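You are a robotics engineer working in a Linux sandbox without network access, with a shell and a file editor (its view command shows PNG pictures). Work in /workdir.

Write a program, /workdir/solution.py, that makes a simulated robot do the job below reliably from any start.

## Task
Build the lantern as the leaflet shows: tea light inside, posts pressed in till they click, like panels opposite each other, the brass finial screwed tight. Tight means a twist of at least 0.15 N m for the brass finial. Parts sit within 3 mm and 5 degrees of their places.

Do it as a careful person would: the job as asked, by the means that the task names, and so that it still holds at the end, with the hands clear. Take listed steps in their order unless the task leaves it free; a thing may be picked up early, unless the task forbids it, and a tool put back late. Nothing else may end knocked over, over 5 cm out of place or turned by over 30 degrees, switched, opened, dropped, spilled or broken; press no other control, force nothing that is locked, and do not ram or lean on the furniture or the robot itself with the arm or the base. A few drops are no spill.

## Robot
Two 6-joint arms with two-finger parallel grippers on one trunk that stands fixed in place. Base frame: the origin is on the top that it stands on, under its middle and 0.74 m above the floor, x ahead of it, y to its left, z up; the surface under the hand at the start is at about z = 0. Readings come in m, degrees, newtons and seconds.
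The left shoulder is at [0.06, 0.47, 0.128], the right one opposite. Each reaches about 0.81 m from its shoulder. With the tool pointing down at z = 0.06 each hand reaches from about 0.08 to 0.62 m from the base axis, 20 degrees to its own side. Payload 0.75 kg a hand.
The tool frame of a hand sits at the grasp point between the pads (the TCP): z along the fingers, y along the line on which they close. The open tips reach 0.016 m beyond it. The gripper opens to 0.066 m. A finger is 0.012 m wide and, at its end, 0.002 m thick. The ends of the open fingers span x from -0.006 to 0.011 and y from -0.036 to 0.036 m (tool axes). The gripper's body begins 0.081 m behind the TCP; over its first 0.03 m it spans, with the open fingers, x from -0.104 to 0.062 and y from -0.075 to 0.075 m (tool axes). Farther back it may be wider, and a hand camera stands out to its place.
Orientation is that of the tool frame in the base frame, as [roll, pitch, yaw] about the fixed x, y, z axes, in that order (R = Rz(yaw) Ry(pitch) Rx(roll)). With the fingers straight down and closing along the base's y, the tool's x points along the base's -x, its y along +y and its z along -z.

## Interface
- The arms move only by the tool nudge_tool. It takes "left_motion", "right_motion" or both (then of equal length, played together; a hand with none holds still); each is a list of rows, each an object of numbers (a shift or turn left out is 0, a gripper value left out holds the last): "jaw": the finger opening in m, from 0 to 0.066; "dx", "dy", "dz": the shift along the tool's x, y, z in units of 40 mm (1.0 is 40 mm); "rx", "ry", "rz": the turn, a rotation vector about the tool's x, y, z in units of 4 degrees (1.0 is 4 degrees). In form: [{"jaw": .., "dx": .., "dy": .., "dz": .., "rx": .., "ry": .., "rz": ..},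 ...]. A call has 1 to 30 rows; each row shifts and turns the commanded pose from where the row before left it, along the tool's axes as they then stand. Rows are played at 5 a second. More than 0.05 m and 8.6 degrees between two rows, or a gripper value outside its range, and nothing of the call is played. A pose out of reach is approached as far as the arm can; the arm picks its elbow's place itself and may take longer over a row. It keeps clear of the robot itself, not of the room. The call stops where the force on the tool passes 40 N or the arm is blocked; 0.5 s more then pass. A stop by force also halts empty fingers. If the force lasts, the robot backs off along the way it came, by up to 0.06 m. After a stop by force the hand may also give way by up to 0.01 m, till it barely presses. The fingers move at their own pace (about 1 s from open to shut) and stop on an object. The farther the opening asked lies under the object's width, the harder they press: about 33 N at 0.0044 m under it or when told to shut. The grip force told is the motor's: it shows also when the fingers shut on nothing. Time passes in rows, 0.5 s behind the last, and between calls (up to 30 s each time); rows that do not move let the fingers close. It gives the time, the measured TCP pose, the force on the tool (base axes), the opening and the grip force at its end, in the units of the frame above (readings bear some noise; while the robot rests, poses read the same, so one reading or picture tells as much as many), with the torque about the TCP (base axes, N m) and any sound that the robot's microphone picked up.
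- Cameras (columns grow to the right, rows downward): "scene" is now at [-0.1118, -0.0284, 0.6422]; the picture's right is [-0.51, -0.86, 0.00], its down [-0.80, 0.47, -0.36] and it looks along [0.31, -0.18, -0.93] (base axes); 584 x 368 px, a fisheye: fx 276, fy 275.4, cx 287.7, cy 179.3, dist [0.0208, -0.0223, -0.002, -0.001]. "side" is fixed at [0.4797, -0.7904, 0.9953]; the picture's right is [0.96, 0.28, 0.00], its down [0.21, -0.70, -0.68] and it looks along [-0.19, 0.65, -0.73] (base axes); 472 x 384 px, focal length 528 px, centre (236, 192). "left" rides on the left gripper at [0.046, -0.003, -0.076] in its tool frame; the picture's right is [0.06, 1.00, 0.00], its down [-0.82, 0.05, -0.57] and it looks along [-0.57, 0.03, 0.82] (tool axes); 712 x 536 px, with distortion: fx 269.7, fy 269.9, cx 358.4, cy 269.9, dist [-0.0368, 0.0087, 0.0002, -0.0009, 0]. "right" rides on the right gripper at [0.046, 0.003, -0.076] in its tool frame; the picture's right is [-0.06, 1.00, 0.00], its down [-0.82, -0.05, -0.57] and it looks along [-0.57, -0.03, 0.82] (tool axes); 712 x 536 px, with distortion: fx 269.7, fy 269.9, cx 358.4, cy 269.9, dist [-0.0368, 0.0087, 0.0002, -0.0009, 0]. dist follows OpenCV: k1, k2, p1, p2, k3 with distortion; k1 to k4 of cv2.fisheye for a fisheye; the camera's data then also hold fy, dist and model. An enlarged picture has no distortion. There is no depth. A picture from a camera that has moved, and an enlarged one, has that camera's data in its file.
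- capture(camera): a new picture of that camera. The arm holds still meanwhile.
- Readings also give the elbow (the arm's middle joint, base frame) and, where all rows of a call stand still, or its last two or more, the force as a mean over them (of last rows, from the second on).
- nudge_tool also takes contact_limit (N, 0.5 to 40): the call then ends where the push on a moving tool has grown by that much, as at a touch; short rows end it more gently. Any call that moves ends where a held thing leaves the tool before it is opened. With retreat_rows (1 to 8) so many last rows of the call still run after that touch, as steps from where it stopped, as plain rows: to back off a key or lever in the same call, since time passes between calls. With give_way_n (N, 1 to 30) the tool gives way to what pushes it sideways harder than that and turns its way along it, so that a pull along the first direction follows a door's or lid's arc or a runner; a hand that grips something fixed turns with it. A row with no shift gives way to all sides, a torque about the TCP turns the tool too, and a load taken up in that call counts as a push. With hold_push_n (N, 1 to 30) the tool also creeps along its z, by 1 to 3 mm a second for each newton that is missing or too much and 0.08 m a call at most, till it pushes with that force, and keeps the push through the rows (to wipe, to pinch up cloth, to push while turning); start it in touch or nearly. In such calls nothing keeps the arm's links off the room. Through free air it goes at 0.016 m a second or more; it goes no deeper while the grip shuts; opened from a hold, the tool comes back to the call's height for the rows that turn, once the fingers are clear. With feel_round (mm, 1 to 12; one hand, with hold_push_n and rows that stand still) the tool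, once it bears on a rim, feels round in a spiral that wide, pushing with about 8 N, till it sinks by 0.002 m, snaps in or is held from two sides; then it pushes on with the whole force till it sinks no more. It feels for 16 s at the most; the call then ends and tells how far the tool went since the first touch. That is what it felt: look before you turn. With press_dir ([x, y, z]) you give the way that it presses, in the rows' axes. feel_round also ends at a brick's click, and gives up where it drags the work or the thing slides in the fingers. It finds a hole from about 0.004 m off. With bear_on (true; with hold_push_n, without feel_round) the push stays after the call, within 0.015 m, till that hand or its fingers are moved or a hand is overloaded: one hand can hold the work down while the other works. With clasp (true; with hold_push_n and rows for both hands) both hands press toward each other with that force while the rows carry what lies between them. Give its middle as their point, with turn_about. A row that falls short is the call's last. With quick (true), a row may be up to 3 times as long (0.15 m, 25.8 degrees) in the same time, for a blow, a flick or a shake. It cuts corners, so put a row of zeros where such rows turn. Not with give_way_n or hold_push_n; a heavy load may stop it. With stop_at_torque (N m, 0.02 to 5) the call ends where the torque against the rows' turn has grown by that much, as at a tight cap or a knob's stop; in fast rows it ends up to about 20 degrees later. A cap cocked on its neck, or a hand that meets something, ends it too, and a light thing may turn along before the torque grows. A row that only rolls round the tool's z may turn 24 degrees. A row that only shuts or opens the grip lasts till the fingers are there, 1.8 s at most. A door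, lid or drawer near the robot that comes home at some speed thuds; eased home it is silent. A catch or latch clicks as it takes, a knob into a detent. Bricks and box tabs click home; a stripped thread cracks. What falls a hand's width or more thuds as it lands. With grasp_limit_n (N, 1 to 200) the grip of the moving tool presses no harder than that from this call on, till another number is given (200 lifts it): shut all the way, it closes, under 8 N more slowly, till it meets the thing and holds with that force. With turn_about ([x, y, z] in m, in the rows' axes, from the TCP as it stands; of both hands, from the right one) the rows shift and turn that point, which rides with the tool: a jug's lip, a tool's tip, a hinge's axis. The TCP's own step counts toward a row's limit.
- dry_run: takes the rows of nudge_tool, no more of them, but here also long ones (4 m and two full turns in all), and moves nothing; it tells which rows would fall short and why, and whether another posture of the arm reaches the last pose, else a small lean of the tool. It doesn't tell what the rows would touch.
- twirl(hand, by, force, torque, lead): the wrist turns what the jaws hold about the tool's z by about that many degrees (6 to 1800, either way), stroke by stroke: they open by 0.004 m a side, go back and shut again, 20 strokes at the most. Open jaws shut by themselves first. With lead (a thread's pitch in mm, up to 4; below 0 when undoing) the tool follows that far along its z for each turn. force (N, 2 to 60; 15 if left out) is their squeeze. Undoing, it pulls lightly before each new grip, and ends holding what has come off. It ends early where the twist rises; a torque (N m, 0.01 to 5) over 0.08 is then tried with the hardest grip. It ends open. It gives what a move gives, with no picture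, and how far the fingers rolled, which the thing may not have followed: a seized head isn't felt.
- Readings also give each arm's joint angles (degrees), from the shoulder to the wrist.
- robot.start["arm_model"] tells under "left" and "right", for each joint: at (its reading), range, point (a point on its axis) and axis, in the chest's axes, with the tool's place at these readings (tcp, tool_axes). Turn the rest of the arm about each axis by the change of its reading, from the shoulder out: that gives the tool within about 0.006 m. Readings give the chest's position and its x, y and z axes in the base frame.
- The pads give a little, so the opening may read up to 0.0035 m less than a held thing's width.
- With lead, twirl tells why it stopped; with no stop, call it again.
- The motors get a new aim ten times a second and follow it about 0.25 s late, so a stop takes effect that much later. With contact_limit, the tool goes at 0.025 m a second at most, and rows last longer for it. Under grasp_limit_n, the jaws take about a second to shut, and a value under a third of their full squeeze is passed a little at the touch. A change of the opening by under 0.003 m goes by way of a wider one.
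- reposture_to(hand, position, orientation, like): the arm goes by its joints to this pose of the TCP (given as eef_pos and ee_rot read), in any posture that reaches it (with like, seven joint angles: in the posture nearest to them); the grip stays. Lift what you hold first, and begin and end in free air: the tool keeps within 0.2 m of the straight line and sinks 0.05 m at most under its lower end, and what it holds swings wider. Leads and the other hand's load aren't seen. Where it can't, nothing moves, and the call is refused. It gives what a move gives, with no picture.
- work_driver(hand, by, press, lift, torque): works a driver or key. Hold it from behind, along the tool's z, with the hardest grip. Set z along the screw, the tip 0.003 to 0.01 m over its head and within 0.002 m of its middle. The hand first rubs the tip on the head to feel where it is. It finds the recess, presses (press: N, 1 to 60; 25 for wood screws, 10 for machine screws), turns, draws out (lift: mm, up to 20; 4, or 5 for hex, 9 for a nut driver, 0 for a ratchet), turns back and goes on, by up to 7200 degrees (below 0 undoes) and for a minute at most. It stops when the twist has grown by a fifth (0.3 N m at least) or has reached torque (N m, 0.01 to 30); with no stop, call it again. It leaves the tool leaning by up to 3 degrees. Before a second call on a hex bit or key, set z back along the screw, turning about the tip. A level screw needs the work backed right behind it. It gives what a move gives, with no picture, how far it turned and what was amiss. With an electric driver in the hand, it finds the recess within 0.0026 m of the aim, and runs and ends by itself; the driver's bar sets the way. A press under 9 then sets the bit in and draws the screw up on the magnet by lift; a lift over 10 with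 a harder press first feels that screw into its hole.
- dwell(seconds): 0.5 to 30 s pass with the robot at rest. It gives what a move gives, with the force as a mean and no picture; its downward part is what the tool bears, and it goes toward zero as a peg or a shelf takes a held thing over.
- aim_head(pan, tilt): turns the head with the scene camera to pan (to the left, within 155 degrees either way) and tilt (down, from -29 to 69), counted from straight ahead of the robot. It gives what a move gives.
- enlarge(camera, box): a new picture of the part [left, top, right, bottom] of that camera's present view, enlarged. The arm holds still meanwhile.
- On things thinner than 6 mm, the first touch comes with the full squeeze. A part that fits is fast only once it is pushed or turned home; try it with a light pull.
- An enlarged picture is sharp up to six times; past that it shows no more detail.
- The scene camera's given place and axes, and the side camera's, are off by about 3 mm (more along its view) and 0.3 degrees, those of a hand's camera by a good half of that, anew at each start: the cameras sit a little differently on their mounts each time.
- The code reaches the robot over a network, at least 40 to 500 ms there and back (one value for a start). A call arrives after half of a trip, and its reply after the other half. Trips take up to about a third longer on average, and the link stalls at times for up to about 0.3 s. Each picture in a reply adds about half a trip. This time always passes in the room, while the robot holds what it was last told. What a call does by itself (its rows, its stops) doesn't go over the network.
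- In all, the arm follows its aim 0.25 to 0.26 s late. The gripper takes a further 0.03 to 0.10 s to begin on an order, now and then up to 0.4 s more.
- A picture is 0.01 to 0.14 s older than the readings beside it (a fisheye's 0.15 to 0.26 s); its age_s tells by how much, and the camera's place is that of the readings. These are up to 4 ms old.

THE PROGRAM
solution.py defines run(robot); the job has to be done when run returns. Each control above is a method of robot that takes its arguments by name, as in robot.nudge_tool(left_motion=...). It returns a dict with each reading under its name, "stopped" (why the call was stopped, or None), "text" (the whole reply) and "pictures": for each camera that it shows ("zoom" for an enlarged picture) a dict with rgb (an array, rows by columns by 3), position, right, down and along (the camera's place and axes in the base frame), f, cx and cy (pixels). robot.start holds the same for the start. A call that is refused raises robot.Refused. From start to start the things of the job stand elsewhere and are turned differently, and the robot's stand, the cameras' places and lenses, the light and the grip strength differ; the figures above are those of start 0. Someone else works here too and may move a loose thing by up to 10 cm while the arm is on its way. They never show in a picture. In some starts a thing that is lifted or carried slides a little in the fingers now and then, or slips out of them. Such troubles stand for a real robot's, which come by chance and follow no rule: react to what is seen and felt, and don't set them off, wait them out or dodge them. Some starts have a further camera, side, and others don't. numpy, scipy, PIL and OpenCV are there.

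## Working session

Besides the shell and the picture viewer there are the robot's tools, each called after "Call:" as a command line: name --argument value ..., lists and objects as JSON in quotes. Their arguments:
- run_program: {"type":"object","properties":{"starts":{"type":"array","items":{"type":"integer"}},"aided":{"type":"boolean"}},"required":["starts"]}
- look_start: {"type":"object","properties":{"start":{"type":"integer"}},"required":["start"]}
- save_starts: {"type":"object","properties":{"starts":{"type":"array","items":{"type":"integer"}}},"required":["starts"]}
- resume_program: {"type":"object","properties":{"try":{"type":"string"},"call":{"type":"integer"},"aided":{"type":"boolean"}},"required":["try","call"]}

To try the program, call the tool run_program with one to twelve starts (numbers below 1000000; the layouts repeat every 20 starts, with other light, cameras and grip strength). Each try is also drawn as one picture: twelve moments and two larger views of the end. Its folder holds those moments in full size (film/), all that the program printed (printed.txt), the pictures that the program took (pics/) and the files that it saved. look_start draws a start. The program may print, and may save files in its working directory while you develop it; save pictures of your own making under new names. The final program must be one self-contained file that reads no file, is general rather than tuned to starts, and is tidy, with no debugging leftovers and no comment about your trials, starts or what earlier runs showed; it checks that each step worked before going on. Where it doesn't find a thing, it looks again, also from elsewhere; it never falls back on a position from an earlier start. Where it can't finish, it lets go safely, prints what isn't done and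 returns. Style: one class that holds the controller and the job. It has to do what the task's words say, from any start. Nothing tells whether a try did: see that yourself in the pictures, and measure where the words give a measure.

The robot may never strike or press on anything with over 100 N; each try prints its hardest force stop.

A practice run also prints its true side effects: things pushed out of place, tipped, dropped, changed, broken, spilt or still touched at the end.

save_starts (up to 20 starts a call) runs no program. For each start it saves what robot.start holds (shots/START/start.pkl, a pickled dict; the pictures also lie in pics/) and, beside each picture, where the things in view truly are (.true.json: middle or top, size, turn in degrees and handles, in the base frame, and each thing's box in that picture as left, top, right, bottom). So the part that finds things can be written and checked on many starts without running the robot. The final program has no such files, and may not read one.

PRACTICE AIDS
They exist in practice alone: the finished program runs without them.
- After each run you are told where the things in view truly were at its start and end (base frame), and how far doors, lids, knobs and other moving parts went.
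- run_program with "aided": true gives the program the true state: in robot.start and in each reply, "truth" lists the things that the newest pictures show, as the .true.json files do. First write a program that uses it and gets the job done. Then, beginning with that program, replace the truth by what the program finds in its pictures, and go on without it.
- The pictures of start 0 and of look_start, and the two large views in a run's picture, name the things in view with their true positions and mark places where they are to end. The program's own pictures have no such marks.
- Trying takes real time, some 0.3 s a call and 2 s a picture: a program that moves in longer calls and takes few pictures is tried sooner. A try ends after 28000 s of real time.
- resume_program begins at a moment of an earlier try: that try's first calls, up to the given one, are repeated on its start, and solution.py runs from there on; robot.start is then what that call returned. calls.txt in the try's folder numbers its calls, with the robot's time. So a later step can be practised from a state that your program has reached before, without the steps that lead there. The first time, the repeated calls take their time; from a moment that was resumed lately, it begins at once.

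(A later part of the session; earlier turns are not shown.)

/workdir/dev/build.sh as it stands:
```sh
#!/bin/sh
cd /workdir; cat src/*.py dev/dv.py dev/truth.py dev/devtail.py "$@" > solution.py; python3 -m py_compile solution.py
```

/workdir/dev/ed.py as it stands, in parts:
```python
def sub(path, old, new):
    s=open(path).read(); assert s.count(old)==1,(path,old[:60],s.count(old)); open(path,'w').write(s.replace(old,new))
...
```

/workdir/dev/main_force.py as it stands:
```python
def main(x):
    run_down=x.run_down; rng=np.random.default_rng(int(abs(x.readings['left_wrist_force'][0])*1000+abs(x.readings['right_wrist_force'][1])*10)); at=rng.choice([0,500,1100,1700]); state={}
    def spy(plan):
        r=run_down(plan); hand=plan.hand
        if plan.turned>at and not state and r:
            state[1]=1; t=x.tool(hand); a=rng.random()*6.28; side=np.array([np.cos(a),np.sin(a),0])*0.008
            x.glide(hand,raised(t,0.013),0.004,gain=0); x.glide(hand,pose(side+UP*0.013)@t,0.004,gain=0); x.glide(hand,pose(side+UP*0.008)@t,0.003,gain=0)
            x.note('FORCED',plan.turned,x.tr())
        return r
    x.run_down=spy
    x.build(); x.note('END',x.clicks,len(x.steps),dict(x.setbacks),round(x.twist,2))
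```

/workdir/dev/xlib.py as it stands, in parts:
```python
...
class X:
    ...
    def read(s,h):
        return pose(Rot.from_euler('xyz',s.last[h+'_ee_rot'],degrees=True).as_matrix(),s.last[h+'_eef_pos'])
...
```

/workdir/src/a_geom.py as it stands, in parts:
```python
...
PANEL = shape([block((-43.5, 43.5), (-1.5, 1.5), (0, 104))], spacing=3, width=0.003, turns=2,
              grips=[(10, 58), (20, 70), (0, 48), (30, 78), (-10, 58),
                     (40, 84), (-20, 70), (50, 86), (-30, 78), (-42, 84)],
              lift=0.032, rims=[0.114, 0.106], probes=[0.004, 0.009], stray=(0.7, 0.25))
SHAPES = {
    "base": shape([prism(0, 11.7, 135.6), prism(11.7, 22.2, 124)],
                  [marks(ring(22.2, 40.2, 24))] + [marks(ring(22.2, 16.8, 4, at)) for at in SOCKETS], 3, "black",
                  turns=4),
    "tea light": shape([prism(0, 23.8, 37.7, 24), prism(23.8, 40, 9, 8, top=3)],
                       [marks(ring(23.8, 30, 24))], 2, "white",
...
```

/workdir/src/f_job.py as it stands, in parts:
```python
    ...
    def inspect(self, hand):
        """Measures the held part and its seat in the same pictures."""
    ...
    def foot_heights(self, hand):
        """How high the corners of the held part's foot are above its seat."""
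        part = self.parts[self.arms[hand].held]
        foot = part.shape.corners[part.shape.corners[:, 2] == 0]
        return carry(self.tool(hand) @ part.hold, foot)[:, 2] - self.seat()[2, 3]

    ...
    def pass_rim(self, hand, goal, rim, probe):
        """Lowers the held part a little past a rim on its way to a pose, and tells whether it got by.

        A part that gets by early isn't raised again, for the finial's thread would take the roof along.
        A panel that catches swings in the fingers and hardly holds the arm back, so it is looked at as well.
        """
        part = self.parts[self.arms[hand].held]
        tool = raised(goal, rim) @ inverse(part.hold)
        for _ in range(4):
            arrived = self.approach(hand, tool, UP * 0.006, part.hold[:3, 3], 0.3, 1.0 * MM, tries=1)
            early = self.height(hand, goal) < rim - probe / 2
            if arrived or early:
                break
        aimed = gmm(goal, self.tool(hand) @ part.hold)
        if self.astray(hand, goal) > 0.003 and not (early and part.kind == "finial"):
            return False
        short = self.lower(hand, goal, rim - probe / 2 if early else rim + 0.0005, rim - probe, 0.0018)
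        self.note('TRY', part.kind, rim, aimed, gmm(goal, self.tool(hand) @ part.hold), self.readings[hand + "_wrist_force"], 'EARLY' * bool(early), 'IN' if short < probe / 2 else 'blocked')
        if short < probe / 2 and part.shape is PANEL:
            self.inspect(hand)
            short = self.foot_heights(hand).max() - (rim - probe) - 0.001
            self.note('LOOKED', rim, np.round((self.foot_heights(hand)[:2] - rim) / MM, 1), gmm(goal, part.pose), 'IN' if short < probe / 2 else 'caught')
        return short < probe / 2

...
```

```bash
cd /workdir; grep -n "rims\|probes" src/a_geom.py; grep -h "TRY finial" runs/037_*/notes.txt | head -40; cat dev/main.py; cat dev/devtail.py
```

```text
215:#   rims    how high above its seat it may catch on something on the way down
216:#   probes  how far it is taken past each rim to feel whether it is caught
224:              lift=0.032, rims=[0.114, 0.106], probes=[0.004, 0.009], stray=(0.7, 0.25))
232:                       lift=0.02, rims=[0.010], foot=(13.3, 14.2, 36), leans=(5, 3.5)),
236:                  lift=0.032, rims=[0.010], foot=(8, 8.4, 13.8), leans=(8, 5.5, 3)),
241:                  width=0.056, turns=4, grips=[(tilt, 11) for tilt in LOW_TILTS], lift=0.02, rims=[0.008],
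242:                  probes=[0.007], stray=(0.4, 0.4)),
244:                         grips=[(tilt, 3) for tilt in LOW_TILTS], lift=0.02, rims=[0.035, 0.023]),
246:                        grips=[(tilt, 3) for tilt in LOW_TILTS], lift=0.02, rims=[0.023, 0.011]),
249:                    grips=[(tilt, 3) for tilt in sorted(LOW_TILTS, key=abs)], lift=0.02, rims=[0.011],
250:                    probes=[0.004], stray=(0.25, 0.25)),
[378 623s] TRY finial 0.011 [ 0.4 -0.2 12.4 -0.   0.2 -0.1] [-0.2  0.   6.4 -0.   0.1  0. ] [8.7, 15.9, 4.3] IN
[396 672s] TRY finial 0.011 [ 1.1  0.1 11.3 -0.  -0.   0. ] [-0.2  0.   6.1  0.1 -0.   0.1] [6.2, -18.0, 4.8] IN
[404 634s] TRY finial 0.011 [ 0.5  0.2 12.7  0.1 -0.1 -0.1] [-0.1 -0.6  6.  -0.  -0.1 -0.1] [7.6, 15.9, 5.7] IN
[404 649s] TRY finial 0.011 [-0.5 -0.7 12.3 -0.1  0.3 -0.2] [ 0.6 -0.3  6.9 -0.1 -0.   0.1] [3.9, -12.5, 4.3] IN
[392 698s] TRY finial 0.011 [-0.7  0.1 18.   0.3 -0.3 -0. ] [-0.2  1.2  6.8  0.  -0.3  0. ] [8.3, 21.0, 8.9] IN
[430 720s] TRY finial 0.011 [-0.4 -0.5 10.2  0.1  0.  -0.1] [-0.6  0.1  5.6  0.1  0.   0. ] [11.0, -23.1, 6.1] IN
[406 764s] TRY finial 0.011 [ 0.8  1.3 16.1 -0.1 -0.  -0. ] [-0.5 -1.1  9.3 -0.3 -0.   0. ] [5.0, -7.8, 4.9] blocked
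[415 777s] TRY finial 0.011 [-0.4  0.5 13.1  0.2  0.1 -0.2] [-0.3 -0.5  7.6 -0.1 -0.  -0.1] [6.2, -8.7, 4.0] IN
[410 807s] TRY finial 0.011 [-0.4 -1.2 13.8 -0.   0.2 -0.1] [-0.4  0.7  7.5 -0.   0.2  0. ] [9.2, 19.7, 6.6] IN
[409 621s] TRY finial 0.011 [ 0.6 -0.4 12.1 -0.1  0.1  0.1] [ 0.  -0.2  8.1  0.1  0.   0.1] [6.3, 15.5, 4.1] IN
[403 630s] TRY finial 0.011 [-0.6 -0.4 13.4  0.1  0.1  0.1] [0.2 0.  7.  0.2 0.3 0.2] [9.6, -20.0, 10.5] IN
[462 812s] TRY finial 0.011 [-0.2  0.  12.  -0.   0.1 -0.1] [-0.3 -0.4  8.8 -0.1  0.  -0. ] [3.8, -9.7, 3.7] IN
[431 748s] TRY finial 0.011 [ 1.2  0.  13.2  0.   0.1  0. ] [ 0.1 -0.5  6.2  0.1  0.2  0.1] [9.8, -17.8, 5.7] IN
def main(x): x.build(); x.note('END',x.clicks,len(x.steps),dict(x.setbacks),round(x.twist,2))


import pickle, time, os
class Dev(Lantern):
    log=[]; count=0; t0=time.time()
    def ask(self,control,**kw):
        try: r=super().ask(control,**kw)
        finally: Dev.count+=1
        Dev.log.append(dict(n=Dev.count,name=control,kw=kw,r={k:v for k,v in r.items() if k!='pictures'},aim={h:a.aim.copy() for h,a in self.arms.items()}))
        if r.get('stopped'): self.note('STOP',control,r['stopped'])
        if r.get('heard'): self.note('HEARD',r['heard'])
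        return r
    def note(self,*a): print(f"[{Dev.count} {self.readings['clock']:.0f}s]",*a,file=open('notes.txt','a'))
    def check(self,tag):
        pickle.dump({k:v for k,v in self.__dict__.items() if k not in('robot','note') and not callable(v)},open(f'ck_{tag}.pkl','wb')); self.note('checkpoint',tag)
    def restore(self,path):
        self.__dict__.update(pickle.load(open(path,'rb'))); self.readings.update(self.robot.start)
    def measure(self,name,guess,spread,views):
        r=super().measure(name,guess,spread,views)
        self.note('fit',name,mm(r.pose),'d',gmm(guess,r.pose),round(float(r.match),2),round(float(r.share),2),r.points,'' if r.there else '**')
        if not self.quiet: sheet([draw(v,[(self.parts[name].shape,r.pose)],crop=400) for v in views],len(views),f'fit_{Dev.count:03d}_{name.replace(" ","")}.png')
        return r
    quiet=False
    def search(self,name,views):
        self.quiet=True; note=self.note; self.note=lambda *a: None
        try: r=super().search(name,views)
        finally: self.quiet=False; del self.note
        self.note('SEARCH',name,len(views),*((mm(r.pose),round(float(r.match),2),round(float(r.share),2),r.points,r.there) if r else ()))
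        if r: sheet([draw(v,[(self.parts[name].shape,r.pose)],crop=300) for v in views[-4:]],4,f'search_{Dev.count:03d}_{name.replace(" ","")}.png')
        return r
    def keep_track(self):
        self.quiet=True
        try: super().keep_track()
        finally: self.quiet=False
    def tr(self,names=('brass finial','lantern roof','lantern base')):
        if 'truth' not in self.readings: return ''
        r=self.ask('capture',camera='scene'); T={t['name']:t for t in r['truth']}
        return [(np.round(np.array(T[n]['centre'])*1000).astype(int).tolist(),int(T[n].get('yaw'))) for n in names if n in T]
    def dump(self): pickle.dump(Dev.log,open('log.pkl','wb')); print('real',round(time.time()-Dev.t0))
def run(robot):
    x=Dev(robot)
    try: main(x)
    except Exception:
        import traceback; x.note('CRASH',traceback.format_exc()); print('CRASH')
    finally: x.dump()
def resumed(robot,path):
    x=Dev.__new__(Dev); x.robot=robot; x.restore(path); return x
```

```bash
cd /workdir; diff dev/src_bak_1410/f_job.py src/f_job.py; diff dev/src_bak_1410/c_arm.py src/c_arm.py; cat dev/ed.py
```

```text
193a194
>         A part that gets by early isn't raised again, for the finial's thread would take the roof along.
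197c198,203
<         self.approach(hand, raised(goal, rim) @ inverse(part.hold), UP * 0.006, part.hold[:3, 3], 0.3, 1.0 * MM)
---
>         tool = raised(goal, rim) @ inverse(part.hold)
>         for _ in range(4):
>             arrived = self.approach(hand, tool, UP * 0.006, part.hold[:3, 3], 0.3, 1.0 * MM, tries=1)
>             early = self.height(hand, goal) < rim - probe / 2
>             if arrived or early:
>                 break
199c205
<         if self.astray(hand, goal) > 0.003:
---
>         if self.astray(hand, goal) > 0.003 and not (early and part.kind == "finial"):
201,202c207,208
<         short = self.lower(hand, goal, rim + 0.0005, rim - probe, 0.0018)
<         self.note('TRY', part.kind, rim, aimed, gmm(goal, self.tool(hand) @ part.hold), self.readings[hand + "_wrist_force"], 'IN' if short < probe / 2 else 'blocked')
---
>         short = self.lower(hand, goal, rim - probe / 2 if early else rim + 0.0005, rim - probe, 0.0018)
>         self.note('TRY', part.kind, rim, aimed, gmm(goal, self.tool(hand) @ part.hold), self.readings[hand + "_wrist_force"], 'EARLY' * bool(early), 'IN' if short < probe / 2 else 'blocked')
376c382,383
<             if self.clicks == len(CORNERS) or self.roof_off():
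---
>             self.mend_roof()
>             if self.clicks == len(CORNERS):
393c400,401
<         The fingertips have to stay well above the steps, or they would drag them round.
---
>         The fingertips have to stay well above the steps, or they would drag them round.  If the roof has come off its
>         pegs, the hand draws back empty.
410a419,421
>             if self.roof_off():
>                 self.draw_back(hand)
>                 return
460,463c471
<         tool = plan.goal @ plan.grip
<         if plan.turned is not None:
<             self.make_room(plan.hand)
<             self.travel(plan.hand, raised(tool, 0.015), FINIAL_GAP)
---
>         hand, arm, tool = plan.hand, self.arms[plan.hand], plan.goal @ plan.grip
466,467c474,479
<             self.regrip(plan.hand, tool[:3, 2], np.interp(plan.turned, (0, FREE_RUN), (0.027, 0.0248)))
<             if not self.run_down(plan):
---
>             if not arm.held:
>                 self.mend_roof()
>                 self.make_room(hand)
>                 self.travel(hand, raised(tool, 0.015), FINIAL_GAP)
>             self.regrip(hand, tool[:3, 2], np.interp(plan.turned, (0, FREE_RUN), (0.027, 0.0248)))
>             if arm.held and not self.run_down(plan):
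528,529c540,542
<     def fit_next(self):
<         if not self.steps:
---
>     def fit_next(self, later):
>         """Goes on with the next step, unless only so many later ones are left."""
>         if len(self.steps) == later:
531a545
>             self.mend_roof()
577,582c591,601
<     def reopen_roof(self):
<         """Makes the roof, with all that is on it, the next step again."""
<         roof = self.parts["roof"]
<         for name in [name for name in LOOSE[2:] if name in self.parts]:
<             roof.shape = joined(roof.shape, self.parts[name].shape, inverse(roof.seat) @ self.parts.pop(name).seat)
<         self.steps, roof.seat = [("roof", roof.seat)], None
---
>     def mend_roof(self):
>         """If the roof has come off its pegs, fits it again with all that is on it."""
>         if not self.roof_off():
>             return
>         roof, steps, plan = self.parts["roof"], self.steps, self.plan_in_hand
>         done = len(STEPS) - len(steps) + (plan is not None)
>         seats = {name: seat for name, seat in STEPS[:done] if seat[2, 3] > roof.seat[2, 3]}
>         riders = {name: self.parts.pop(name) for name in seats}
>         for name, seat in seats.items():
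>             roof.shape = joined(roof.shape, SHAPES[name], inverse(roof.seat) @ seat)
>         self.steps, self.plan_in_hand, roof.seat = [("roof", roof.seat)] + steps, None, None
583a603,614
>         self.count_mishap("the roof keeps coming off its pegs")
>         while roof.seat is None:
>             self.persist(self.fit_next, len(steps))
>         self.plan_in_hand, roof.shape = plan, SHAPES["roof"]
>         self.parts.update(riders)
>         self.move_base(self.parts["base"].pose)
> 
>     def count_mishap(self, what):
>         self.note('MISHAP', what)
>         self.setbacks["mishaps"] += 1
>         if self.setbacks["mishaps"] > 16:
>             raise Unfinished(what)
594c625
<                 self.note('MISHAP', mishap)
---
>                 self.count_mishap(str(mishap))
596,598d626
<                 self.setbacks["mishaps"] += 1
<                 if self.setbacks["mishaps"] > 16:
<                     raise Unfinished(str(mishap)) from mishap
607,611c635,636
<                 self.persist(self.fit_next)
<                 if not self.steps:
<                     self.persist(self.click_posts)
<                     if self.roof_off():
<                         self.reopen_roof()
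---
>                 self.persist(self.fit_next, 0)
>             self.persist(self.click_posts)
def sub(path, old, new):
    s=open(path).read(); assert s.count(old)==1,(path,old[:60],s.count(old)); open(path,'w').write(s.replace(old,new))
def between(path, first, after, new):
    s=open(path).read(); i=s.index(first); j=s.index(after,i) if after else len(s); open(path,'w').write(s[:i]+new+s[j:])
A,B,C,D,E,F=[f'/workdir/src/{n}.py' for n in('a_geom','b_vision','c_arm','d_look','e_plan','f_job')]
```

```bash
cd /workdir; cat > /tmp/e.py <<'EOF'
exec(open('/workdir/dev/ed.py').read())
sub(F,'''        A part that gets by early isn't raised again, for the finial's thread would take the roof along.
        A panel that catches swings in the fingers and hardly holds the arm back, so it is looked at as well.
''','''        A finial that has got by mustn't be raised again, for its thread would take the roof along; so it is looked at
        if it seems caught.  A panel is looked at if it doesn't, for it just swings in the fingers when it catches.
''')
sub(F,'''        if short < probe / 2 and part.shape is PANEL:
            self.inspect(hand)
            short = self.foot_heights(hand).max() - (rim - probe) - 0.001
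''','''        if part.shape is (PANEL if short < probe / 2 else SHAPES["finial"]):
            self.inspect(hand)
            short = self.foot_heights(hand).max() - (rim - probe) - 0.001 * (part.shape is PANEL)
''')
EOF
python3 /tmp/e.py; sed -n 205,255p src/a_geom.py; export OMP_NUM_THREADS=1; sh dev/build.sh dev/main_force.py; python3 dev/mock.py 3 | tail -3; python3 dev/mock.py 5 0.05 2 | tail -3
```

```text
SOCKETS = [(x * SOCKET, y * SOCKET) for x, y in CORNERS]

LOW_TILTS = (15, 30, 0, 42, -15, -30, 7, 22, 36, -7, -22)

# What is known of each kind of part:
#   width   between the fingers
#   turns   how many ways round it looks the same
#   lies    its leans when it has fallen over
#   grips   the fingers' tilt and the height of their tips on it (mm), the best first
#   lift    how far it is raised from where it stands
#   rims    how high above its seat it may catch on something on the way down
#   probes  how far it is taken past each rim to feel whether it is caught
#   stray   by how much the search for its way in widens along each axis (mm)
#   foot    how far a corner of its foot and one of its socket lie from the middle along each axis, and how far from
#           that corner the leaning foot rests on the rim (mm)
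#   leans   to be tried, about each axis
PANEL = shape([block((-43.5, 43.5), (-1.5, 1.5), (0, 104))], spacing=3, width=0.003, turns=2,
              grips=[(10, 58), (20, 70), (0, 48), (30, 78), (-10, 58),
                     (40, 84), (-20, 70), (50, 86), (-30, 78), (-42, 84)],
              lift=0.032, rims=[0.114, 0.106], probes=[0.004, 0.009], stray=(0.7, 0.25))
SHAPES = {
    "base": shape([prism(0, 11.7, 135.6), prism(11.7, 22.2, 124)],
                  [marks(ring(22.2, 40.2, 24))] + [marks(ring(22.2, 16.8, 4, at)) for at in SOCKETS], 3, "black",
                  turns=4),
    "tea light": shape([prism(0, 23.8, 37.7, 24), prism(23.8, 40, 9, 8, top=3)],
                       [marks(ring(23.8, 30, 24))], 2, "white",
                       width=0.038, turns=24, lies=(90, 140), grips=[(tilt, 15) for tilt in LOW_TILTS],
                       lift=0.02, rims=[0.010], foot=(13.3, 14.2, 36), leans=(5, 3.5)),
    "post": shape([prism(0, 116, 16), prism(116, 121, 6.2, 12), prism(121, 124, 6.2, 12, top=2.5)],
                  groove_lines(), 3, "black", width=0.016, turns=4, lies=(90,),
                  grips=[(tilt, height) for height in (48, 66) for tilt in (30, 20, 40, 8, -15, -30)],
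                  lift=0.032, rims=[0.010], foot=(8, 8.4, 13.8), leans=(8, 5.5, 3)),
    "tree panel": PANEL,
    "sunburst panel": PANEL,
    "roof": shape([prism(0, 8.1, 124), prism(8.1, 22, 55.6), prism(22, 45, 7.7), prism(45, 57, 5.8, 12)],
                  [marks(ring(8.1, 7.5, 12, at)) for at in SOCKETS], 3, "black",
                  width=0.056, turns=4, grips=[(tilt, 11) for tilt in LOW_TILTS], lift=0.02, rims=[0.008],
                  probes=[0.007], stray=(0.4, 0.4)),
    "copper step": shape([prism(0, 12, 41.7)], [marks(ring(12, 9))], 2, "copper", width=0.042, turns=4,
                         grips=[(tilt, 3) for tilt in LOW_TILTS], lift=0.02, rims=[0.035, 0.023]),
    "black step": shape([prism(0, 12, 27.8)], [marks(ring(12, 9))], 1.5, "black", width=0.028, turns=4,
                        grips=[(tilt, 3) for tilt in LOW_TILTS], lift=0.02, rims=[0.023, 0.011]),
    "finial": shape(lathe(12, (0, 23), (14, 23), (16, 14.8), (20.5, 14.8), (22, 8.5), (27, 8.5), (36, 1.2)),
                    (), 1.5, "brass", width=0.023, turns=24, lies=(116, 90),
                    grips=[(tilt, 3) for tilt in sorted(LOW_TILTS, key=abs)], lift=0.02, rims=[0.011],
                    probes=[0.004], stray=(0.25, 0.25)),
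}

# The leaflet's steps, each with the seat of its part in the frame of the base
STEPS = [(kind, pose(np.array(at) * MM, (0, 0, yaw))) for kind, at, yaw in (
    ("tea light", (0, 0, 12), 0), *[("post", (x, y, 12), 0) for x, y in SOCKETS],
The lantern is built, its posts have clicked, and its finial took 0.23 N m.
3 calls 394 left 0 real 8 {'mishaps': 1, 'slips': np.int64(0)}
The lantern is built, its posts have clicked, and its finial took 0.23 N m.
5 calls 416 left 0 real 10 {'shifts': 1, 'mishaps': 1, 'slips': np.int64(1)}
```

Call:
run_program --starts '[800,801,802,803,804,806]' --aided true

```text
start 800: the program ran to its end; ended at 1048 s after 619 calls; force stops 0; side effects: none; picture: runs/039_start800/film.png
truly, at the start (base frame, m): battery tea light middle [0.275, 0.234, 0.029], turned -39.0 degrees; copper tree panel middle [0.208, -0.25, 0.061], turned -90.0 degrees; gold sunburst panel middle [0.26, -0.25, 0.061], turned -90.0 degrees; copper tree panel middle [0.312, -0.25, 0.061], turned -90.0 degrees; gold sunburst panel middle [0.364, -0.25, 0.061], turned -90.0 degrees; lantern roof middle [0.402, 0.165, 0.038], turned -179.0 degrees; copper roof step middle [0.434, -0.092, 0.015], turned -108.0 degrees; black roof step middle [0.403, -0.208, 0.015], turned -126.0 degrees; grooved post middle [0.215, 0.125, 0.071], turned -90.0 degrees; grooved post middle [0.27, 0.125, 0.071], turned -90.0 degrees; grooved post middle [0.215, 0.18, 0.071], turned -90.0 degrees; grooved post middle [0.27, 0.18, 0.071], turned -90.0 degrees; brass finial middle [0.139, -0.082, 0.018], turned -174.0 degrees; lantern project board middle [0.315, -0.045, 0.015], turned -90.0 degrees; lantern base middle [0.265, -0.045, 0.02], turned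 -90.0 degrees; lantern leaflet middle [0.579, -0.036, 0.133], turned -90.0 degrees
truly, at the end (base frame, m): battery tea light middle [0.265, -0.047, 0.041], turned -9.0 degrees; copper tree panel middle [0.266, 0.002, 0.083], turned 179.0 degrees; gold sunburst panel middle [0.313, -0.047, 0.083], turned -91.0 degrees; copper tree panel middle [0.264, -0.094, 0.083], turned 179.0 degrees; gold sunburst panel middle [0.217, -0.045, 0.083], turned -91.0 degrees; lantern roof middle [0.265, -0.046, 0.165], turned 89.0 degrees; copper roof step middle [0.265, -0.046, 0.164], turned -92.0 degrees; black roof step middle [0.264, -0.046, 0.176], turned 178.0 degrees; grooved post middle [0.312, -0.095, 0.083], turned -91.0 degrees; grooved post middle [0.216, -0.093, 0.083], turned -91.0 degrees; grooved post middle [0.313, 0.001, 0.083], turned 179.0 degrees; grooved post middle [0.217, 0.003, 0.083], turned -91.0 degrees; brass finial middle [0.265, -0.046, 0.2], turned 56.0 degrees; blue t-shirt middle [0.409, -0.459, 0.038]; red t-shirt middle [0.4, 0.379, 0.039]; grey shirt tray middle [0.405, -0.465, 0.025], turned -90.0 degrees
The lantern is built, its posts have clicked, and its finial took 0.23 N m.
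real 2000

start 801: the program ran to its end; ended at 1089 s after 682 calls; force stops 0; side effects: none; picture: runs/039_start801/film.png
truly, at the start (base frame, m): battery tea light middle [0.31, -0.112, 0.029], turned -65.0 degrees; copper tree panel middle [0.158, -0.2, 0.061], turned -90.0 degrees; gold sunburst panel middle [0.21, -0.2, 0.061], turned -90.0 degrees; copper tree panel middle [0.262, -0.2, 0.061], turned -90.0 degrees; gold sunburst panel middle [0.314, -0.2, 0.061], turned -90.0 degrees; lantern roof middle [0.347, 0.245, 0.038], turned -85.0 degrees; copper roof step middle [0.384, 0.053, 0.015], turned -44.0 degrees; black roof step middle [0.255, 0.137, 0.015], turned 15.0 degrees; grooved post middle [0.165, 0.175, 0.071], turned -90.0 degrees; grooved post middle [0.22, 0.175, 0.071], turned -90.0 degrees; grooved post middle [0.165, 0.23, 0.071], turned -90.0 degrees; grooved post middle [0.22, 0.23, 0.071], turned -90.0 degrees; brass finial middle [0.31, 0.11, 0.027], turned 3.0 degrees; lantern leaflet middle [0.53, 0.019, 0.133], turned -90.0 degrees; lantern base middle [0.215, 0.005, 0.02], turned -90.0 degrees; lantern project board middle [0.265, 0.005, 0.015], turned -90.0 degrees
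truly, at the end (base frame, m): battery tea light middle [0.216, 0.005, 0.041], turned -97.0 degrees; copper tree panel middle [0.215, 0.054, 0.083], turned 0.0 degrees; gold sunburst panel middle [0.263, 0.006, 0.083], turned -90.0 degrees; copper tree panel middle [0.216, -0.043, 0.083], turned 180.0 degrees; gold sunburst panel middle [0.167, 0.006, 0.083], turned -90.0 degrees; lantern roof middle [0.215, 0.006, 0.165], turned 179.0 degrees; copper roof step middle [0.216, 0.006, 0.164], turned 0.0 degrees; black roof step middle [0.216, 0.006, 0.176], turned 89.0 degrees; grooved post middle [0.263, -0.042, 0.083], turned -90.0 degrees; grooved post middle [0.167, 0.054, 0.083], turned -89.0 degrees; grooved post middle [0.167, -0.042, 0.083], turned -180.0 degrees; grooved post middle [0.263, 0.054, 0.083], turned -90.0 degrees; brass finial middle [0.215, 0.006, 0.2], turned -63.0 degrees; red t-shirt middle [0.35, 0.429, 0.039]; blue t-shirt middle [0.359, -0.409, 0.038]; grey shirt tray middle [0.355, -0.415, 0.025], turned -90.0 degrees
The lantern is built, its posts have clicked, and its finial took 0.16 N m.
real 2111

start 802: the program ran to its end; ended at 1117 s after 678 calls; force stops 0; side effects: none; picture: runs/039_start802/film.png
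truly, at the start (base frame, m): battery tea light middle [0.483, -0.066, 0.029], turned 140.0 degrees; copper tree panel middle [0.258, -0.1, 0.061], turned -90.0 degrees; gold sunburst panel middle [0.31, -0.1, 0.061], turned -90.0 degrees; copper tree panel middle [0.362, -0.1, 0.061], turned -90.0 degrees; gold sunburst panel middle [0.414, -0.1, 0.061], turned -90.0 degrees; lantern roof middle [0.437, 0.327, 0.038], turned -87.0 degrees; copper roof step middle [0.444, 0.099, 0.015], turned 147.0 degrees; black roof step middle [0.491, 0.183, 0.015], turned 131.0 degrees; grooved post middle [0.265, 0.275, 0.071], turned -90.0 degrees; grooved post middle [0.32, 0.275, 0.071], turned -90.0 degrees; grooved post middle [0.265, 0.33, 0.071], turned -90.0 degrees; grooved post middle [0.32, 0.33, 0.071], turned -90.0 degrees; brass finial middle [0.424, 0.159, 0.027], turned 32.0 degrees; lantern project board middle [0.365, 0.105, 0.015], turned -90.0 degrees; lantern base middle [0.315, 0.105, 0.02], turned -90.0 degrees; lantern leaflet middle [0.625, 0.105, 0.133], turned -90.0 degrees
truly, at the end (base frame, m): battery tea light middle [0.316, 0.105, 0.041], turned 50.0 degrees; copper tree panel middle [0.315, 0.153, 0.083], turned -1.0 degrees; gold sunburst panel middle [0.363, 0.105, 0.083], turned -90.0 degrees; copper tree panel middle [0.315, 0.057, 0.083], turned -1.0 degrees; gold sunburst panel middle [0.267, 0.105, 0.083], turned -91.0 degrees; lantern roof middle [0.315, 0.105, 0.165], turned 179.0 degrees; copper roof step middle [0.315, 0.104, 0.164], turned 179.0 degrees; black roof step middle [0.315, 0.104, 0.176], turned 89.0 degrees; grooved post middle [0.267, 0.057, 0.083], turned 180.0 degrees; grooved post middle [0.267, 0.153,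 0.083], turned 180.0 degrees; grooved post middle [0.363, 0.056, 0.083], turned 180.0 degrees; grooved post middle [0.363, 0.152, 0.083], turned -90.0 degrees; brass finial middle [0.315, 0.105, 0.2], turned -28.0 degrees; red t-shirt middle [0.45, 0.529, 0.039]; blue t-shirt middle [0.459, -0.31, 0.038]; white shirt tray middle [0.455, 0.525, 0.025], turned -90.0 degrees
The lantern is built, its posts have clicked, and its finial took 0.26 N m.
real 2145

start 803: the program ran to its end; ended at 1092 s after 658 calls; force stops 0; side effects: none; picture: runs/039_start803/film.png
truly, at the start (base frame, m): battery tea light middle [0.416, -0.076, 0.029], turned 41.0 degrees; copper tree panel middle [0.208, -0.25, 0.061], turned -90.0 degrees; gold sunburst panel middle [0.26, -0.25, 0.061], turned -90.0 degrees; copper tree panel middle [0.312, -0.25, 0.061], turned -90.0 degrees; gold sunburst panel middle [0.364, -0.25, 0.061], turned -90.0 degrees; lantern roof middle [0.376, 0.122, 0.038], turned 8.0 degrees; copper roof step middle [0.388, 0.0, 0.015], turned -118.0 degrees; black roof step middle [0.401, -0.242, 0.015], turned -169.0 degrees; grooved post middle [0.215, 0.125, 0.071], turned -90.0 degrees; grooved post middle [0.27, 0.125, 0.071], turned -90.0 degrees; grooved post middle [0.215, 0.18, 0.071], turned -90.0 degrees; grooved post middle [0.27, 0.18, 0.071], turned -90.0 degrees; brass finial middle [0.398, -0.332, 0.027], turned -35.0 degrees; lantern base middle [0.265, -0.045, 0.02], turned -90.0 degrees; lantern project board middle [0.315, -0.045, 0.015], turned -90.0 degrees; lantern leaflet middle [0.575, -0.045, 0.133], turned -90.0 degrees
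truly, at the end (base frame, m): battery tea light middle [0.265, -0.044, 0.041], turned 55.0 degrees; copper tree panel middle [0.265, 0.003, 0.083], turned 179.0 degrees; gold sunburst panel middle [0.313, -0.045, 0.083], turned -90.0 degrees; copper tree panel middle [0.265, -0.093, 0.083], turned 180.0 degrees; gold sunburst panel middle [0.217, -0.045, 0.083], turned -90.0 degrees; lantern roof middle [0.265, -0.045, 0.165], turned -1.0 degrees; copper roof step middle [0.265, -0.045, 0.164], turned -91.0 degrees; black roof step middle [0.265, -0.045, 0.176], turned 89.0 degrees; grooved post middle [0.313, -0.093, 0.083], turned -90.0 degrees; grooved post middle [0.217, -0.093, 0.083], turned -90.0 degrees; grooved post middle [0.313, 0.003, 0.083], turned 180.0 degrees; grooved post middle [0.217, 0.003, 0.083], turned -90.0 degrees; brass finial middle [0.265, -0.045, 0.2], turned -45.0 degrees; red t-shirt middle [0.4, 0.379, 0.039]; blue t-shirt middle [0.409, -0.459, 0.038]; grey shirt tray middle [0.405, -0.465, 0.025], turned -90.0 degrees
The lantern is built, its posts have clicked, and its finial took 0.24 N m.
real 2159

start 804: the program ran to its end; ended at 1270 s after 744 calls; force stops 0; side effects: none; picture: runs/039_start804/film.png
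truly, at the start (base frame, m): battery tea light middle [0.38, 0.09, 0.029], turned -43.0 degrees; copper tree panel middle [0.208, -0.2, 0.061], turned -90.0 degrees; gold sunburst panel middle [0.26, -0.2, 0.061], turned -90.0 degrees; copper tree panel middle [0.312, -0.2, 0.061], turned -90.0 degrees; gold sunburst panel middle [0.364, -0.2, 0.061], turned -90.0 degrees; lantern roof middle [0.387, 0.227, 0.038], turned -87.0 degrees; copper roof step middle [0.382, 0.001, 0.015], turned -71.0 degrees; black roof step middle [0.44, -0.066, 0.015], turned 162.0 degrees; grooved post middle [0.215, 0.175, 0.071], turned -90.0 degrees; grooved post middle [0.27, 0.175, 0.071], turned -90.0 degrees; grooved post middle [0.215, 0.23, 0.071], turned -90.0 degrees; grooved post middle [0.27, 0.23, 0.071], turned -90.0 degrees; brass finial middle [0.129, 0.151, 0.018], turned 176.0 degrees; lantern project board middle [0.315, 0.005, 0.015], turned -90.0 degrees; lantern base middle [0.265, 0.005, 0.02], turned -90.0 degrees; lantern leaflet middle [0.575, 0.005, 0.133], turned -90.0 degrees
truly, at the end (base frame, m): battery tea light middle [0.265, 0.006, 0.041], turned -63.0 degrees; copper tree panel middle [0.266, 0.053, 0.083], turned -1.0 degrees; gold sunburst panel middle [0.313, 0.004, 0.083], turned -91.0 degrees; copper tree panel middle [0.265, -0.043, 0.083], turned 179.0 degrees; gold sunburst panel middle [0.217, 0.005, 0.083], turned -90.0 degrees; lantern roof middle [0.265, 0.005, 0.165], turned 179.0 degrees; copper roof step middle [0.265, 0.005, 0.164], turned -91.0 degrees; black roof step middle [0.265, 0.005, 0.176], turned -91.0 degrees; grooved post middle [0.313, 0.053, 0.083], turned 180.0 degrees; grooved post middle [0.217, 0.053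, 0.083], turned -90.0 degrees; grooved post middle [0.313, -0.043, 0.083], turned -91.0 degrees; grooved post middle [0.217, -0.043, 0.083], turned -90.0 degrees; brass finial middle [0.265, 0.005, 0.2], turned -139.0 degrees; blue t-shirt middle [0.409, -0.409, 0.038]; red t-shirt middle [0.4, 0.429, 0.039]; grey shirt tray middle [0.405, -0.415, 0.025], turned -90.0 degrees
The lantern is built, its posts have clicked, and its finial took 0.24 N m.
real 2329

start 806: the program ran to its end; ended at 1207 s after 663 calls; force stops 0; side effects: none; picture: runs/039_start806/film.png
truly, at the start (base frame, m): battery tea light middle [0.15, -0.075, 0.025], turned -85.0 degrees; copper tree panel middle [0.208, -0.2, 0.061], turned -90.0 degrees; gold sunburst panel middle [0.26, -0.2, 0.061], turned -90.0 degrees; copper tree panel middle [0.312, -0.2, 0.061], turned -90.0 degrees; gold sunburst panel middle [0.364, -0.2, 0.061], turned -90.0 degrees; lantern roof middle [0.382, 0.193, 0.038], turned 17.0 degrees; copper roof step middle [0.432, -0.041, 0.015], turned -100.0 degrees; black roof step middle [0.251, -0.111, 0.015], turned -102.0 degrees; grooved post middle [0.215, 0.175, 0.071], turned -90.0 degrees; grooved post middle [0.27, 0.175, 0.071], turned -90.0 degrees; grooved post middle [0.215, 0.23, 0.071], turned -90.0 degrees; grooved post middle [0.27, 0.23, 0.071], turned -90.0 degrees; brass finial middle [0.444, -0.244, 0.027], turned -99.0 degrees; lantern base middle [0.265, 0.005, 0.02], turned -90.0 degrees; lantern project board middle [0.315, 0.005, 0.015], turned -90.0 degrees; lantern leaflet middle [0.575, 0.005, 0.133], turned -90.0 degrees
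truly, at the end (base frame, m): battery tea light middle [0.265, 0.002, 0.041], turned -13.0 degrees; copper tree panel middle [0.266, 0.051, 0.083], turned -1.0 degrees; gold sunburst panel middle [0.313, 0.003, 0.083], turned -91.0 degrees; copper tree panel middle [0.264, -0.045, 0.083], turned 179.0 degrees; gold sunburst panel middle [0.217, 0.004, 0.083], turned -91.0 degrees; lantern roof middle [0.265, 0.003, 0.165], turned -91.0 degrees; copper roof step middle [0.265, 0.003, 0.164], turned -92.0 degrees; black roof step middle [0.265, 0.003, 0.176], turned 178.0 degrees; grooved post middle [0.216, -0.044, 0.083], turned 180.0 degrees; grooved post middle [0.218, 0.052, 0.083], turned 179.0 degrees; grooved post middle [0.312, -0.045, 0.083], turned 180.0 degrees; grooved post middle [0.314, 0.051, 0.083], turned -91.0 degrees; brass finial middle [0.265, 0.003, 0.2], turned 128.0 degrees; red t-shirt middle [0.4, 0.429, 0.039]; blue t-shirt middle [0.409, -0.409, 0.038]; white shirt tray middle [0.405, 0.425, 0.025], turned -90.0 degrees
The lantern is built, its posts have clicked, and its finial took 0.24 N m.
real 2350
```

```bash
cd /workdir; for s in 800 801 802 803 804 806; do echo == $s; grep -E "FORCED|MISHAP|TIGHTEN|END|SCREWED|TRY (roof|finial)|LOOKED 0.011" runs/039_start$s/notes.txt | cut -c1-230; done
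```

```text
== 800
[312 538s] TRY roof 0.008 [ 1.2  0.3 10.3  0.1  0.1  0.2] [-0.3  0.   4.  -0.1  0.1 -0.3] [7.8, -15.5, 5.7]  IN
[384 662s] TRY finial 0.011 [ 0.5 -0.4 13.2 -0.1  0.1 -0.4] [ 0.  -0.3  6.2  0.1  0.1  0. ] [7.8, 14.9, 5.4]  IN
[425 724s] FORCED 600.0 [([257, -43, 213], -169), ([257, -43, 173], 89), ([265, -45, 20], -90)]
[431 735s] MISHAP the roof keeps coming off its pegs
[445 757s] TRY roof 0.008 [ 1.3  0.2 10.6 -0.1 -0.1 -0.1] [-0.3  0.2  2.6 -0.  -0.1  0.1] [2.2, 3.0, 2.9]  IN
[578 951s] TIGHTEN 0.12 [ 0.    0.    0.01 -0.01  0.    0.    0.02  0.03  0.04  0.08  0.07  0.14  0.19  0.27] 0.23 [([264, -47, 200], 55), ([264, -47, 165], 87), ([265, -46, 20], -91)]
[578 951s] SCREWED 0
[619 1048s] END 4 0 {'mishaps': 1, 'slips': np.int64(0)} 0.23
== 801
[305 519s] TRY roof 0.008 [ 0.7 -0.1  9.4  0.3 -0.2 -0.1] [ 0.6 -0.2  1.7  0.4 -0.2  0. ] [-0.1, -0.2, 3.3]  IN
[377 648s] TRY finial 0.011 [ 0.7 -0.5 10.9  0.1  0.2 -0.1] [ 0.3 -0.1  6.9 -0.   0.2 -0.1] [5.2, -15.2, 7.6]  IN
[421 713s] FORCED 600.0 [([207, 11, 213], 69), ([207, 11, 174], -180), ([215, 5, 20], -90)]
[427 723s] MISHAP the roof keeps coming off its pegs
[444 751s] TRY roof 0.008 [ 1.1 -0.1  9.5  0.   0.1  0.1] [ 0.1  0.2  2.  -0.1 -0.   0.1] [3.9, -5.1, 1.7]  IN
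[595 950s] TIGHTEN 0.11 [ 0.    0.01  0.04  0.01  0.    0.05 -0.04 -0.01  0.03  0.03  0.04  0.04  0.1   0.12  0.01  0.12  0.09  0.11] 0.11 [([215, 7, 200], -63), ([215, 7, 165], 178), ([215, 6, 20], -90)]
[618 970s] TIGHTEN 0.11 [0.   0.18 0.14 0.12 0.03 0.06 0.07] 0.16 [([216, 5, 200], -64), ([216, 5, 165], 178), ([215, 6, 20], -90)]
[641 990s] TIGHTEN 0.11 [ 0.    0.18  0.13  0.11  0.09 -0.09 -0.01] 0.16 [([216, 6, 200], -63), ([216, 6, 165], 179), ([215, 6, 20], -90)]
[641 990s] SCREWED 0
[682 1089s] END 4 0 {'mishaps': 1, 'slips': np.int64(3)} 0.16
== 802
[339 569s] TRY roof 0.008 [-0.7 -0.6 10.   0.1 -0.1 -0.1] [ 0.3 -0.2  0.7  0.  -0.1  0.3] [-0.7, -2.2, 2.5]  IN
[412 687s] TRY finial 0.011 [ 0.9 -1.9 11.5 -0.1 -0.2 -0.2] [ 0.9 -1.6 11.6 -0.7 -0.6  0.1] [6.1, -9.5, 9.7]  blocked
[415 687s] LOOKED 0.011 [0.6 0.6] [ 0.6 -1.4 11.4 -0.4 -0.3  0.1] caught
[422 696s] TRY finial 0.011 [-0.1 -0.3 11.6  0.1  0.1  0. ] [ 1.4 -0.   6.6  0.   0.1 -0. ] [3.5, -7.4, 2.4]  IN
[465 762s] FORCED 600.0 [([319, 110, 213], 106), ([319, 110, 174], -180), ([315, 105, 20], -90)]
[471 772s] MISHAP the roof keeps coming off its pegs
[488 801s] TRY roof 0.008 [ 0.1  0.5 10.4  0.1 -0.2 -0.1] [ 0.  -0.4  2.4 -0.4 -0.2  0.3] [0.0, -1.4, 2.1]  IN
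[627 997s] TIGHTEN 0.15 [ 0.    0.   -0.03 -0.01  0.   -0.01  0.03  0.    0.03  0.06  0.04  0.11  0.13  0.18  0.24  0.28] 0.26 [([314, 105, 200], -30), ([314, 105, 165], 177), ([315, 105, 20], -90)]
[627 997s] SCREWED 0
[678 1117s] END 4 0 {'mishaps': 1, 'slips': np.int64(0)} 0.26
== 803
[303 507s] TRY roof 0.008 [-0.3  0.6  6.9  0.1 -0.   0.1] [-0.6 -0.8  4.2 -0.2 -0.  -0. ] [4.6, -9.8, 2.4]  IN
[386 644s] TRY finial 0.011 [ 0.5  0.  11.5 -0.1  0.2 -0.2] [ 0.7  0.4  7.8 -0.   0.2 -0.2] [7.3, 13.6, 4.4]  IN
[464 763s] FORCED 1200.0 [([257, -42, 212], -133), ([258, -42, 173], 0), ([265, -45, 20], -90)]
[470 772s] MISHAP the roof keeps coming off its pegs
[486 799s] TRY roof 0.008 [ 1.  -1.   9.9 -0.2  0.1 -0.2] [-0.8  0.1  3.9  0.1  0.1  0.2] [1.5, 2.8, 2.5]  IN
[591 935s] TIGHTEN 0.15 [ 0.    0.02  0.02 -0.05 -0.04  0.    0.04  0.03  0.03  0.06  0.01  0.03  0.07  0.06  0.14  0.2   0.23  0.26] 0.245 [([265, -45, 200], -47), ([265, -45, 165], -3), ([265, -45, 20], -90)]
[591 935s] SCREWED 0
[658 1092s] END 4 0 {'mishaps': 1, 'slips': np.int64(0)} 0.24
== 804
[403 703s] TRY roof 0.008 [ 0.1 -0.4 11.2  0.1 -0.3 -0. ] [ 1.4  0.3  2.5 -0.2  0.1  0.1] [0.1, -2.2, 3.6]  IN
[483 855s] TRY finial 0.011 [-1.2 -0.4 12.8  0.3 -0.  -0.1] [-0.1 -0.1  6.7 -0.1  0.3  0. ] [7.8, -18.8, 7.7]  IN
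[600 1044s] FORCED 1800.0 [([260, 0, 210], -101), ([260, 0, 173], 179), ([265, 5, 20], -90)]
[606 1053s] MISHAP the roof keeps coming off its pegs
[624 1084s] TRY roof 0.008 [-1.7 -2.2  9.6 -0.2 -0.2 -0.3] [-1.1 -2.8  9.3 -0.8 -0.4 -0.2] [0.7, -7.0, 10.9]  blocked
[630 1091s] TRY roof 0.008 [-0.8 -0.6  9.7  0.  -0.   0.1] [ 1.4  0.7  2.1 -0.1 -0.   0.3] [1.2, -4.5, 2.1]  IN
[708 1177s] TIGHTEN 0.14 [0.   0.03 0.03 0.02 0.03 0.02 0.02 0.04 0.02 0.01 0.01 0.05 0.09 0.07 0.09 0.15 0.16 0.21 0.28] 0.245 [([266, 6, 200], -140), ([266, 6, 165], 178), ([265, 5, 20], -90)]
[708 1177s] SCREWED 0
[744 1270s] END 4 0 {'mishaps': 1, 'slips': np.int64(0)} 0.24
== 806
[317 579s] TRY roof 0.008 [ 1.2  0.3 10.2 -0.2 -0.3 -0.2] [-0.2  0.2  1.8 -0.1  0.1 -0.3] [1.5, -1.2, 3.3]  IN
[410 756s] TRY finial 0.011 [ 0.1 -0.3 11.7 -0.1  0.3 -0.2] [-0.6  0.3  7.  -0.1  0.1  0.2] [9.1, 21.6, 6.5]  IN
[434 799s] FORCED 300.0 [([268, -6, 215], -150), ([269, -6, 174], -90), ([265, 4, 20], -90)]
[440 809s] MISHAP the roof keeps coming off its pegs
[460 846s] TRY roof 0.008 [ 1.  -0.5  9.5 -0.2  0.  -0.1] [-0.2 -0.3  0.6 -0.2  0.  -0.2] [4.0, 7.5, 2.3]  IN
[610 1103s] TIGHTEN 0.16 [ 0.   -0.01  0.02 -0.03 -0.03 -0.01  0.02  0.01  0.09  0.15  0.23  0.15  0.19  0.09] 0.19 [([265, 2, 200], 128), ([265, 2, 165], -93), ([265, 3, 20], -91)]
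[633 1126s] TIGHTEN 0.16 [0.   0.17 0.17 0.14 0.15 0.2  0.28] 0.24 [([265, 4, 200], 126), ([265, 4, 165], -93), ([265, 3, 20], -91)]
[633 1126s] SCREWED 0
[663 1207s] END 4 0 {'mishaps': 1, 'slips': np.int64(2)} 0.24
```

```bash
cd /workdir; awk -F'[][ ]' '$2>=560 && $2<=642' runs/039_start801/notes.txt | grep -E "turn|grip|ready|HEARD|TIGHT" | cut -c1-220
```

```text
[563 928s] ready [-0.1  0.3 -0.4 -0.  -0.2 -0. ]
[564 930s] grip [-0.1  0.1 -0.8 -0.2 -0.3 -0. ] 0.0235
[566 932s] turn 2110 [-0.4  0.6 23.9] 0.0235 [-1.4, 4.6, 2.0] [-0.18, 0.03, 0.12] 
[567 933s] turn 2120 [-0.7  1.2 23.7] 0.0235 [-2.7, 10.4, 0.4] [-0.26, -0.01, 0.15] 
[569 934s] turn 2124 [-0.5  0.9 23.7] 0.0235 [1.3, -3.3, 6.8] [0.26, 0.07, 0.12] [([215, 7, 200], 5), ([215, 7, 165], 179), ([215, 6, 20], -90)]
[570 935s] turn 2134 [-0.5  0.5 23.8] 0.0235 [1.4, -4.3, 7.5] [0.28, 0.17, 0.11] 
[571 936s] turn 2144 [-0.4  0.1 23.6] 0.0235 [2.7, -7.8, 10.3] [0.26, -0.01, 0.16] 
[573 937s] turn 2148 [-0.4  0.  23.6] 0.0235 [2.5, -10.6, 11.7] [0.27, 0.21, 0.07] [([215, 6, 200], -19), ([215, 6, 164], 179), ([215, 6, 20], -90)]
[574 938s] turn 2158 [-0.4  0.5 23.6] 0.0235 [0.3, -1.4, 5.4] [0.24, 0.01, 0.1] 
[575 939s] turn 2168 [-0.4  0.2 23.5] 0.0235 [3.2, -12.7, 11.0] [0.29, 0.08, 0.14] 
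[578 941s] turn 2172 [-0.4  0.1 23.5] 0.0235 [3.8, -12.1, 13.1] [0.3, 0.18, 0.14] [([215, 6, 200], -42), ([215, 6, 164], 179), ([215, 6, 20], -90)]
[580 942s] turn 2176 [-0.4  0.  23.4] 0.0235 [4.4, -11.9, 12.2] [0.27, 0.19, 0.15] [([215, 6, 200], -46), ([215, 6, 164], 179), ([215, 6, 20], -90)]
[582 943s] turn 2180 [-0.6  0.6 23.4] 0.0235 [1.1, -4.5, 7.8] [0.21, 0.16, 0.15] [([215, 6, 200], -50), ([215, 6, 165], 179), ([215, 6, 20], -90)]
[584 944s] turn 2184 [-0.5  0.5 23.4] 0.0235 [0.8, -3.5, 8.1] [0.24, 0.14, 0.21] [([215, 6, 200], -54), ([215, 6, 165], 179), ([215, 6, 20], -90)]
[586 946s] turn 2188 [-0.6  1.3 23.7] 0.0235 [-2.2, 5.2, 1.9] [0.06, -0.06, 0.23] [([215, 7, 200], -58), ([215, 7, 165], 178), ([215, 6, 20], -90)]
[588 947s] turn 2192 [-0.5  0.8 23.5] 0.0235 [0.8, -2.4, 5.3] [0.12, 0.06, 0.12] [([215, 7, 200], -61), ([215, 7, 165], 179), ([215, 6, 20], -90)]
[590 948s] turn 2196 [-0.4  0.8 23.4] 0.0235 [-0.2, 0.3, 3.9] [-0.02, 0.07, 0.23] [([215, 7, 200], -62), ([215, 7, 165], 178), ([215, 6, 20], -90)]
[592 949s] turn 2200 [-0.3  0.8 23.3] 0.0234 [1.8, -6.2, 7.8] [0.14, -0.01, 0.2] [([215, 7, 200], -63), ([215, 7, 165], 178), ([215, 6, 20], -90)]
[594 950s] turn 2204 [-0.3  0.9 22.9] 0.0229 [1.3, -3.9, 6.4] [0.13, 0.08, 0.22] [([215, 7, 200], -63), ([215, 7, 165], 178), ([215, 6, 20], -90)]
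[595 950s] TIGHTEN 0.11 [ 0.    0.01  0.04  0.01  0.    0.05 -0.04 -0.01  0.03  0.03  0.04  0.04  0.1   0.12  0.01  0.12  0.09  0.11] 0.11 [([215, 7, 200], -63), ([215, 7, 165], 178), ([215, 6, 20], -90)]
[603 961s] ready [ 0.6 -1.   0.7 -0.2  0.1  0.1]
[604 963s] grip [ 0.6 -0.6  0.6 -0.1  0.1  0. ] 0.023
[607 964s] turn 2208 [ 0.4 -0.7 25.3] 0.0231 [2.5, -9.0, 7.2] [0.13, 0.14, 0.29] [([216, 6, 200], -63), ([216, 6, 165], 178), ([215, 6, 20], -90)]
[609 966s] turn 2212 [ 0.5 -0.6 25.2] 0.0231 [-1.3, 1.9, 3.7] [-0.03, 0.01, 0.25] [([216, 6, 200], -63), ([216, 6, 165], 178), ([215, 6, 20], -90)]
[611 967s] turn 2216 [ 0.5 -0.4 25.1] 0.023 [-3.3, 10.3, -0.5] [-0.13, 0.03, 0.23] [([216, 6, 200], -63), ([216, 6, 165], 178), ([215, 6, 20], -90)]
[613 968s] turn 2220 [ 0.6  0.1 24.8] 0.0229 [-3.8, 11.2, 0.2] [-0.16, 0.01, 0.14] [([216, 6, 200], -64), ([216, 6, 165], 178), ([215, 6, 20], -90)]
[615 969s] turn 2224 [ 0.5  0.5 24.7] 0.0225 [-2.5, 6.5, 0.5] [-0.01, 0.05, 0.17] [([216, 6, 200], -64), ([216, 6, 165], 178), ([215, 6, 20], -90)]
[617 970s] turn 2228 [ 0.6 -1.2 24.5] 0.0222 [-1.1, -2.4, 4.3] [0.0, -0.08, 0.18] [([216, 5, 200], -64), ([216, 5, 165], 178), ([215, 6, 20], -90)]
[618 970s] TIGHTEN 0.11 [0.   0.18 0.14 0.12 0.03 0.06 0.07] 0.16 [([216, 5, 200], -64), ([216, 5, 165], 178), ([215, 6, 20], -90)]
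[626 981s] ready [ 0.4 -1.3 -2.6  0.1  0.   0. ]
[627 982s] grip [ 0.1 -0.9 -2.4  0.1  0.1  0. ] 0.0229
[630 984s] turn 2232 [ 0.  -0.1 22.2] 0.0231 [-0.7, 0.5, 2.6] [-0.13, 0.0, 0.29] [([215, 6, 200], -64), ([215, 6, 165], 178), ([215, 6, 20], -90)]
[632 985s] turn 2236 [ 0.1 -0.6 22.1] 0.0231 [1.9, -8.8, 7.2] [0.21, 0.01, 0.24] [([216, 5, 200], -65), ([216, 6, 165], 178), ([215, 6, 20], -90)]
[634 986s] turn 2240 [ 0.2 -0.1 22. ] 0.0229 [-1.2, 0.7, 2.1] [-0.15, 0.04, 0.22] [([216, 6, 200], -65), ([216, 6, 165], 177), ([215, 6, 20], -90)]
[636 987s] turn 2244 [ 0.3 -0.6 21.9] 0.0229 [3.1, -9.3, 8.4] [0.18, -0.03, 0.2] [([216, 5, 200], -65), ([216, 5, 165], 178), ([215, 6, 20], -90)]
[638 988s] turn 2248 [ 0.2  0.  21.7] 0.0222 [1.3, -7.1, 8.1] [0.21, 0.05, 0.02] [([216, 5, 200], -63), ([216, 5, 165], 179), ([215, 6, 20], -90)]
[640 990s] turn 2252 [-0.3  0.6 22.2] 0.0217 [-2.1, 6.3, 0.6] [-0.01, 0.12, 0.1] [([216, 6, 200], -63), ([216, 6, 165], 179), ([215, 6, 20], -90)]
[641 990s] TIGHTEN 0.11 [ 0.    0.18  0.13  0.11  0.09 -0.09 -0.01] 0.16 [([216, 6, 200], -63), ([216, 6, 165], 179), ([215, 6, 20], -90)]
```

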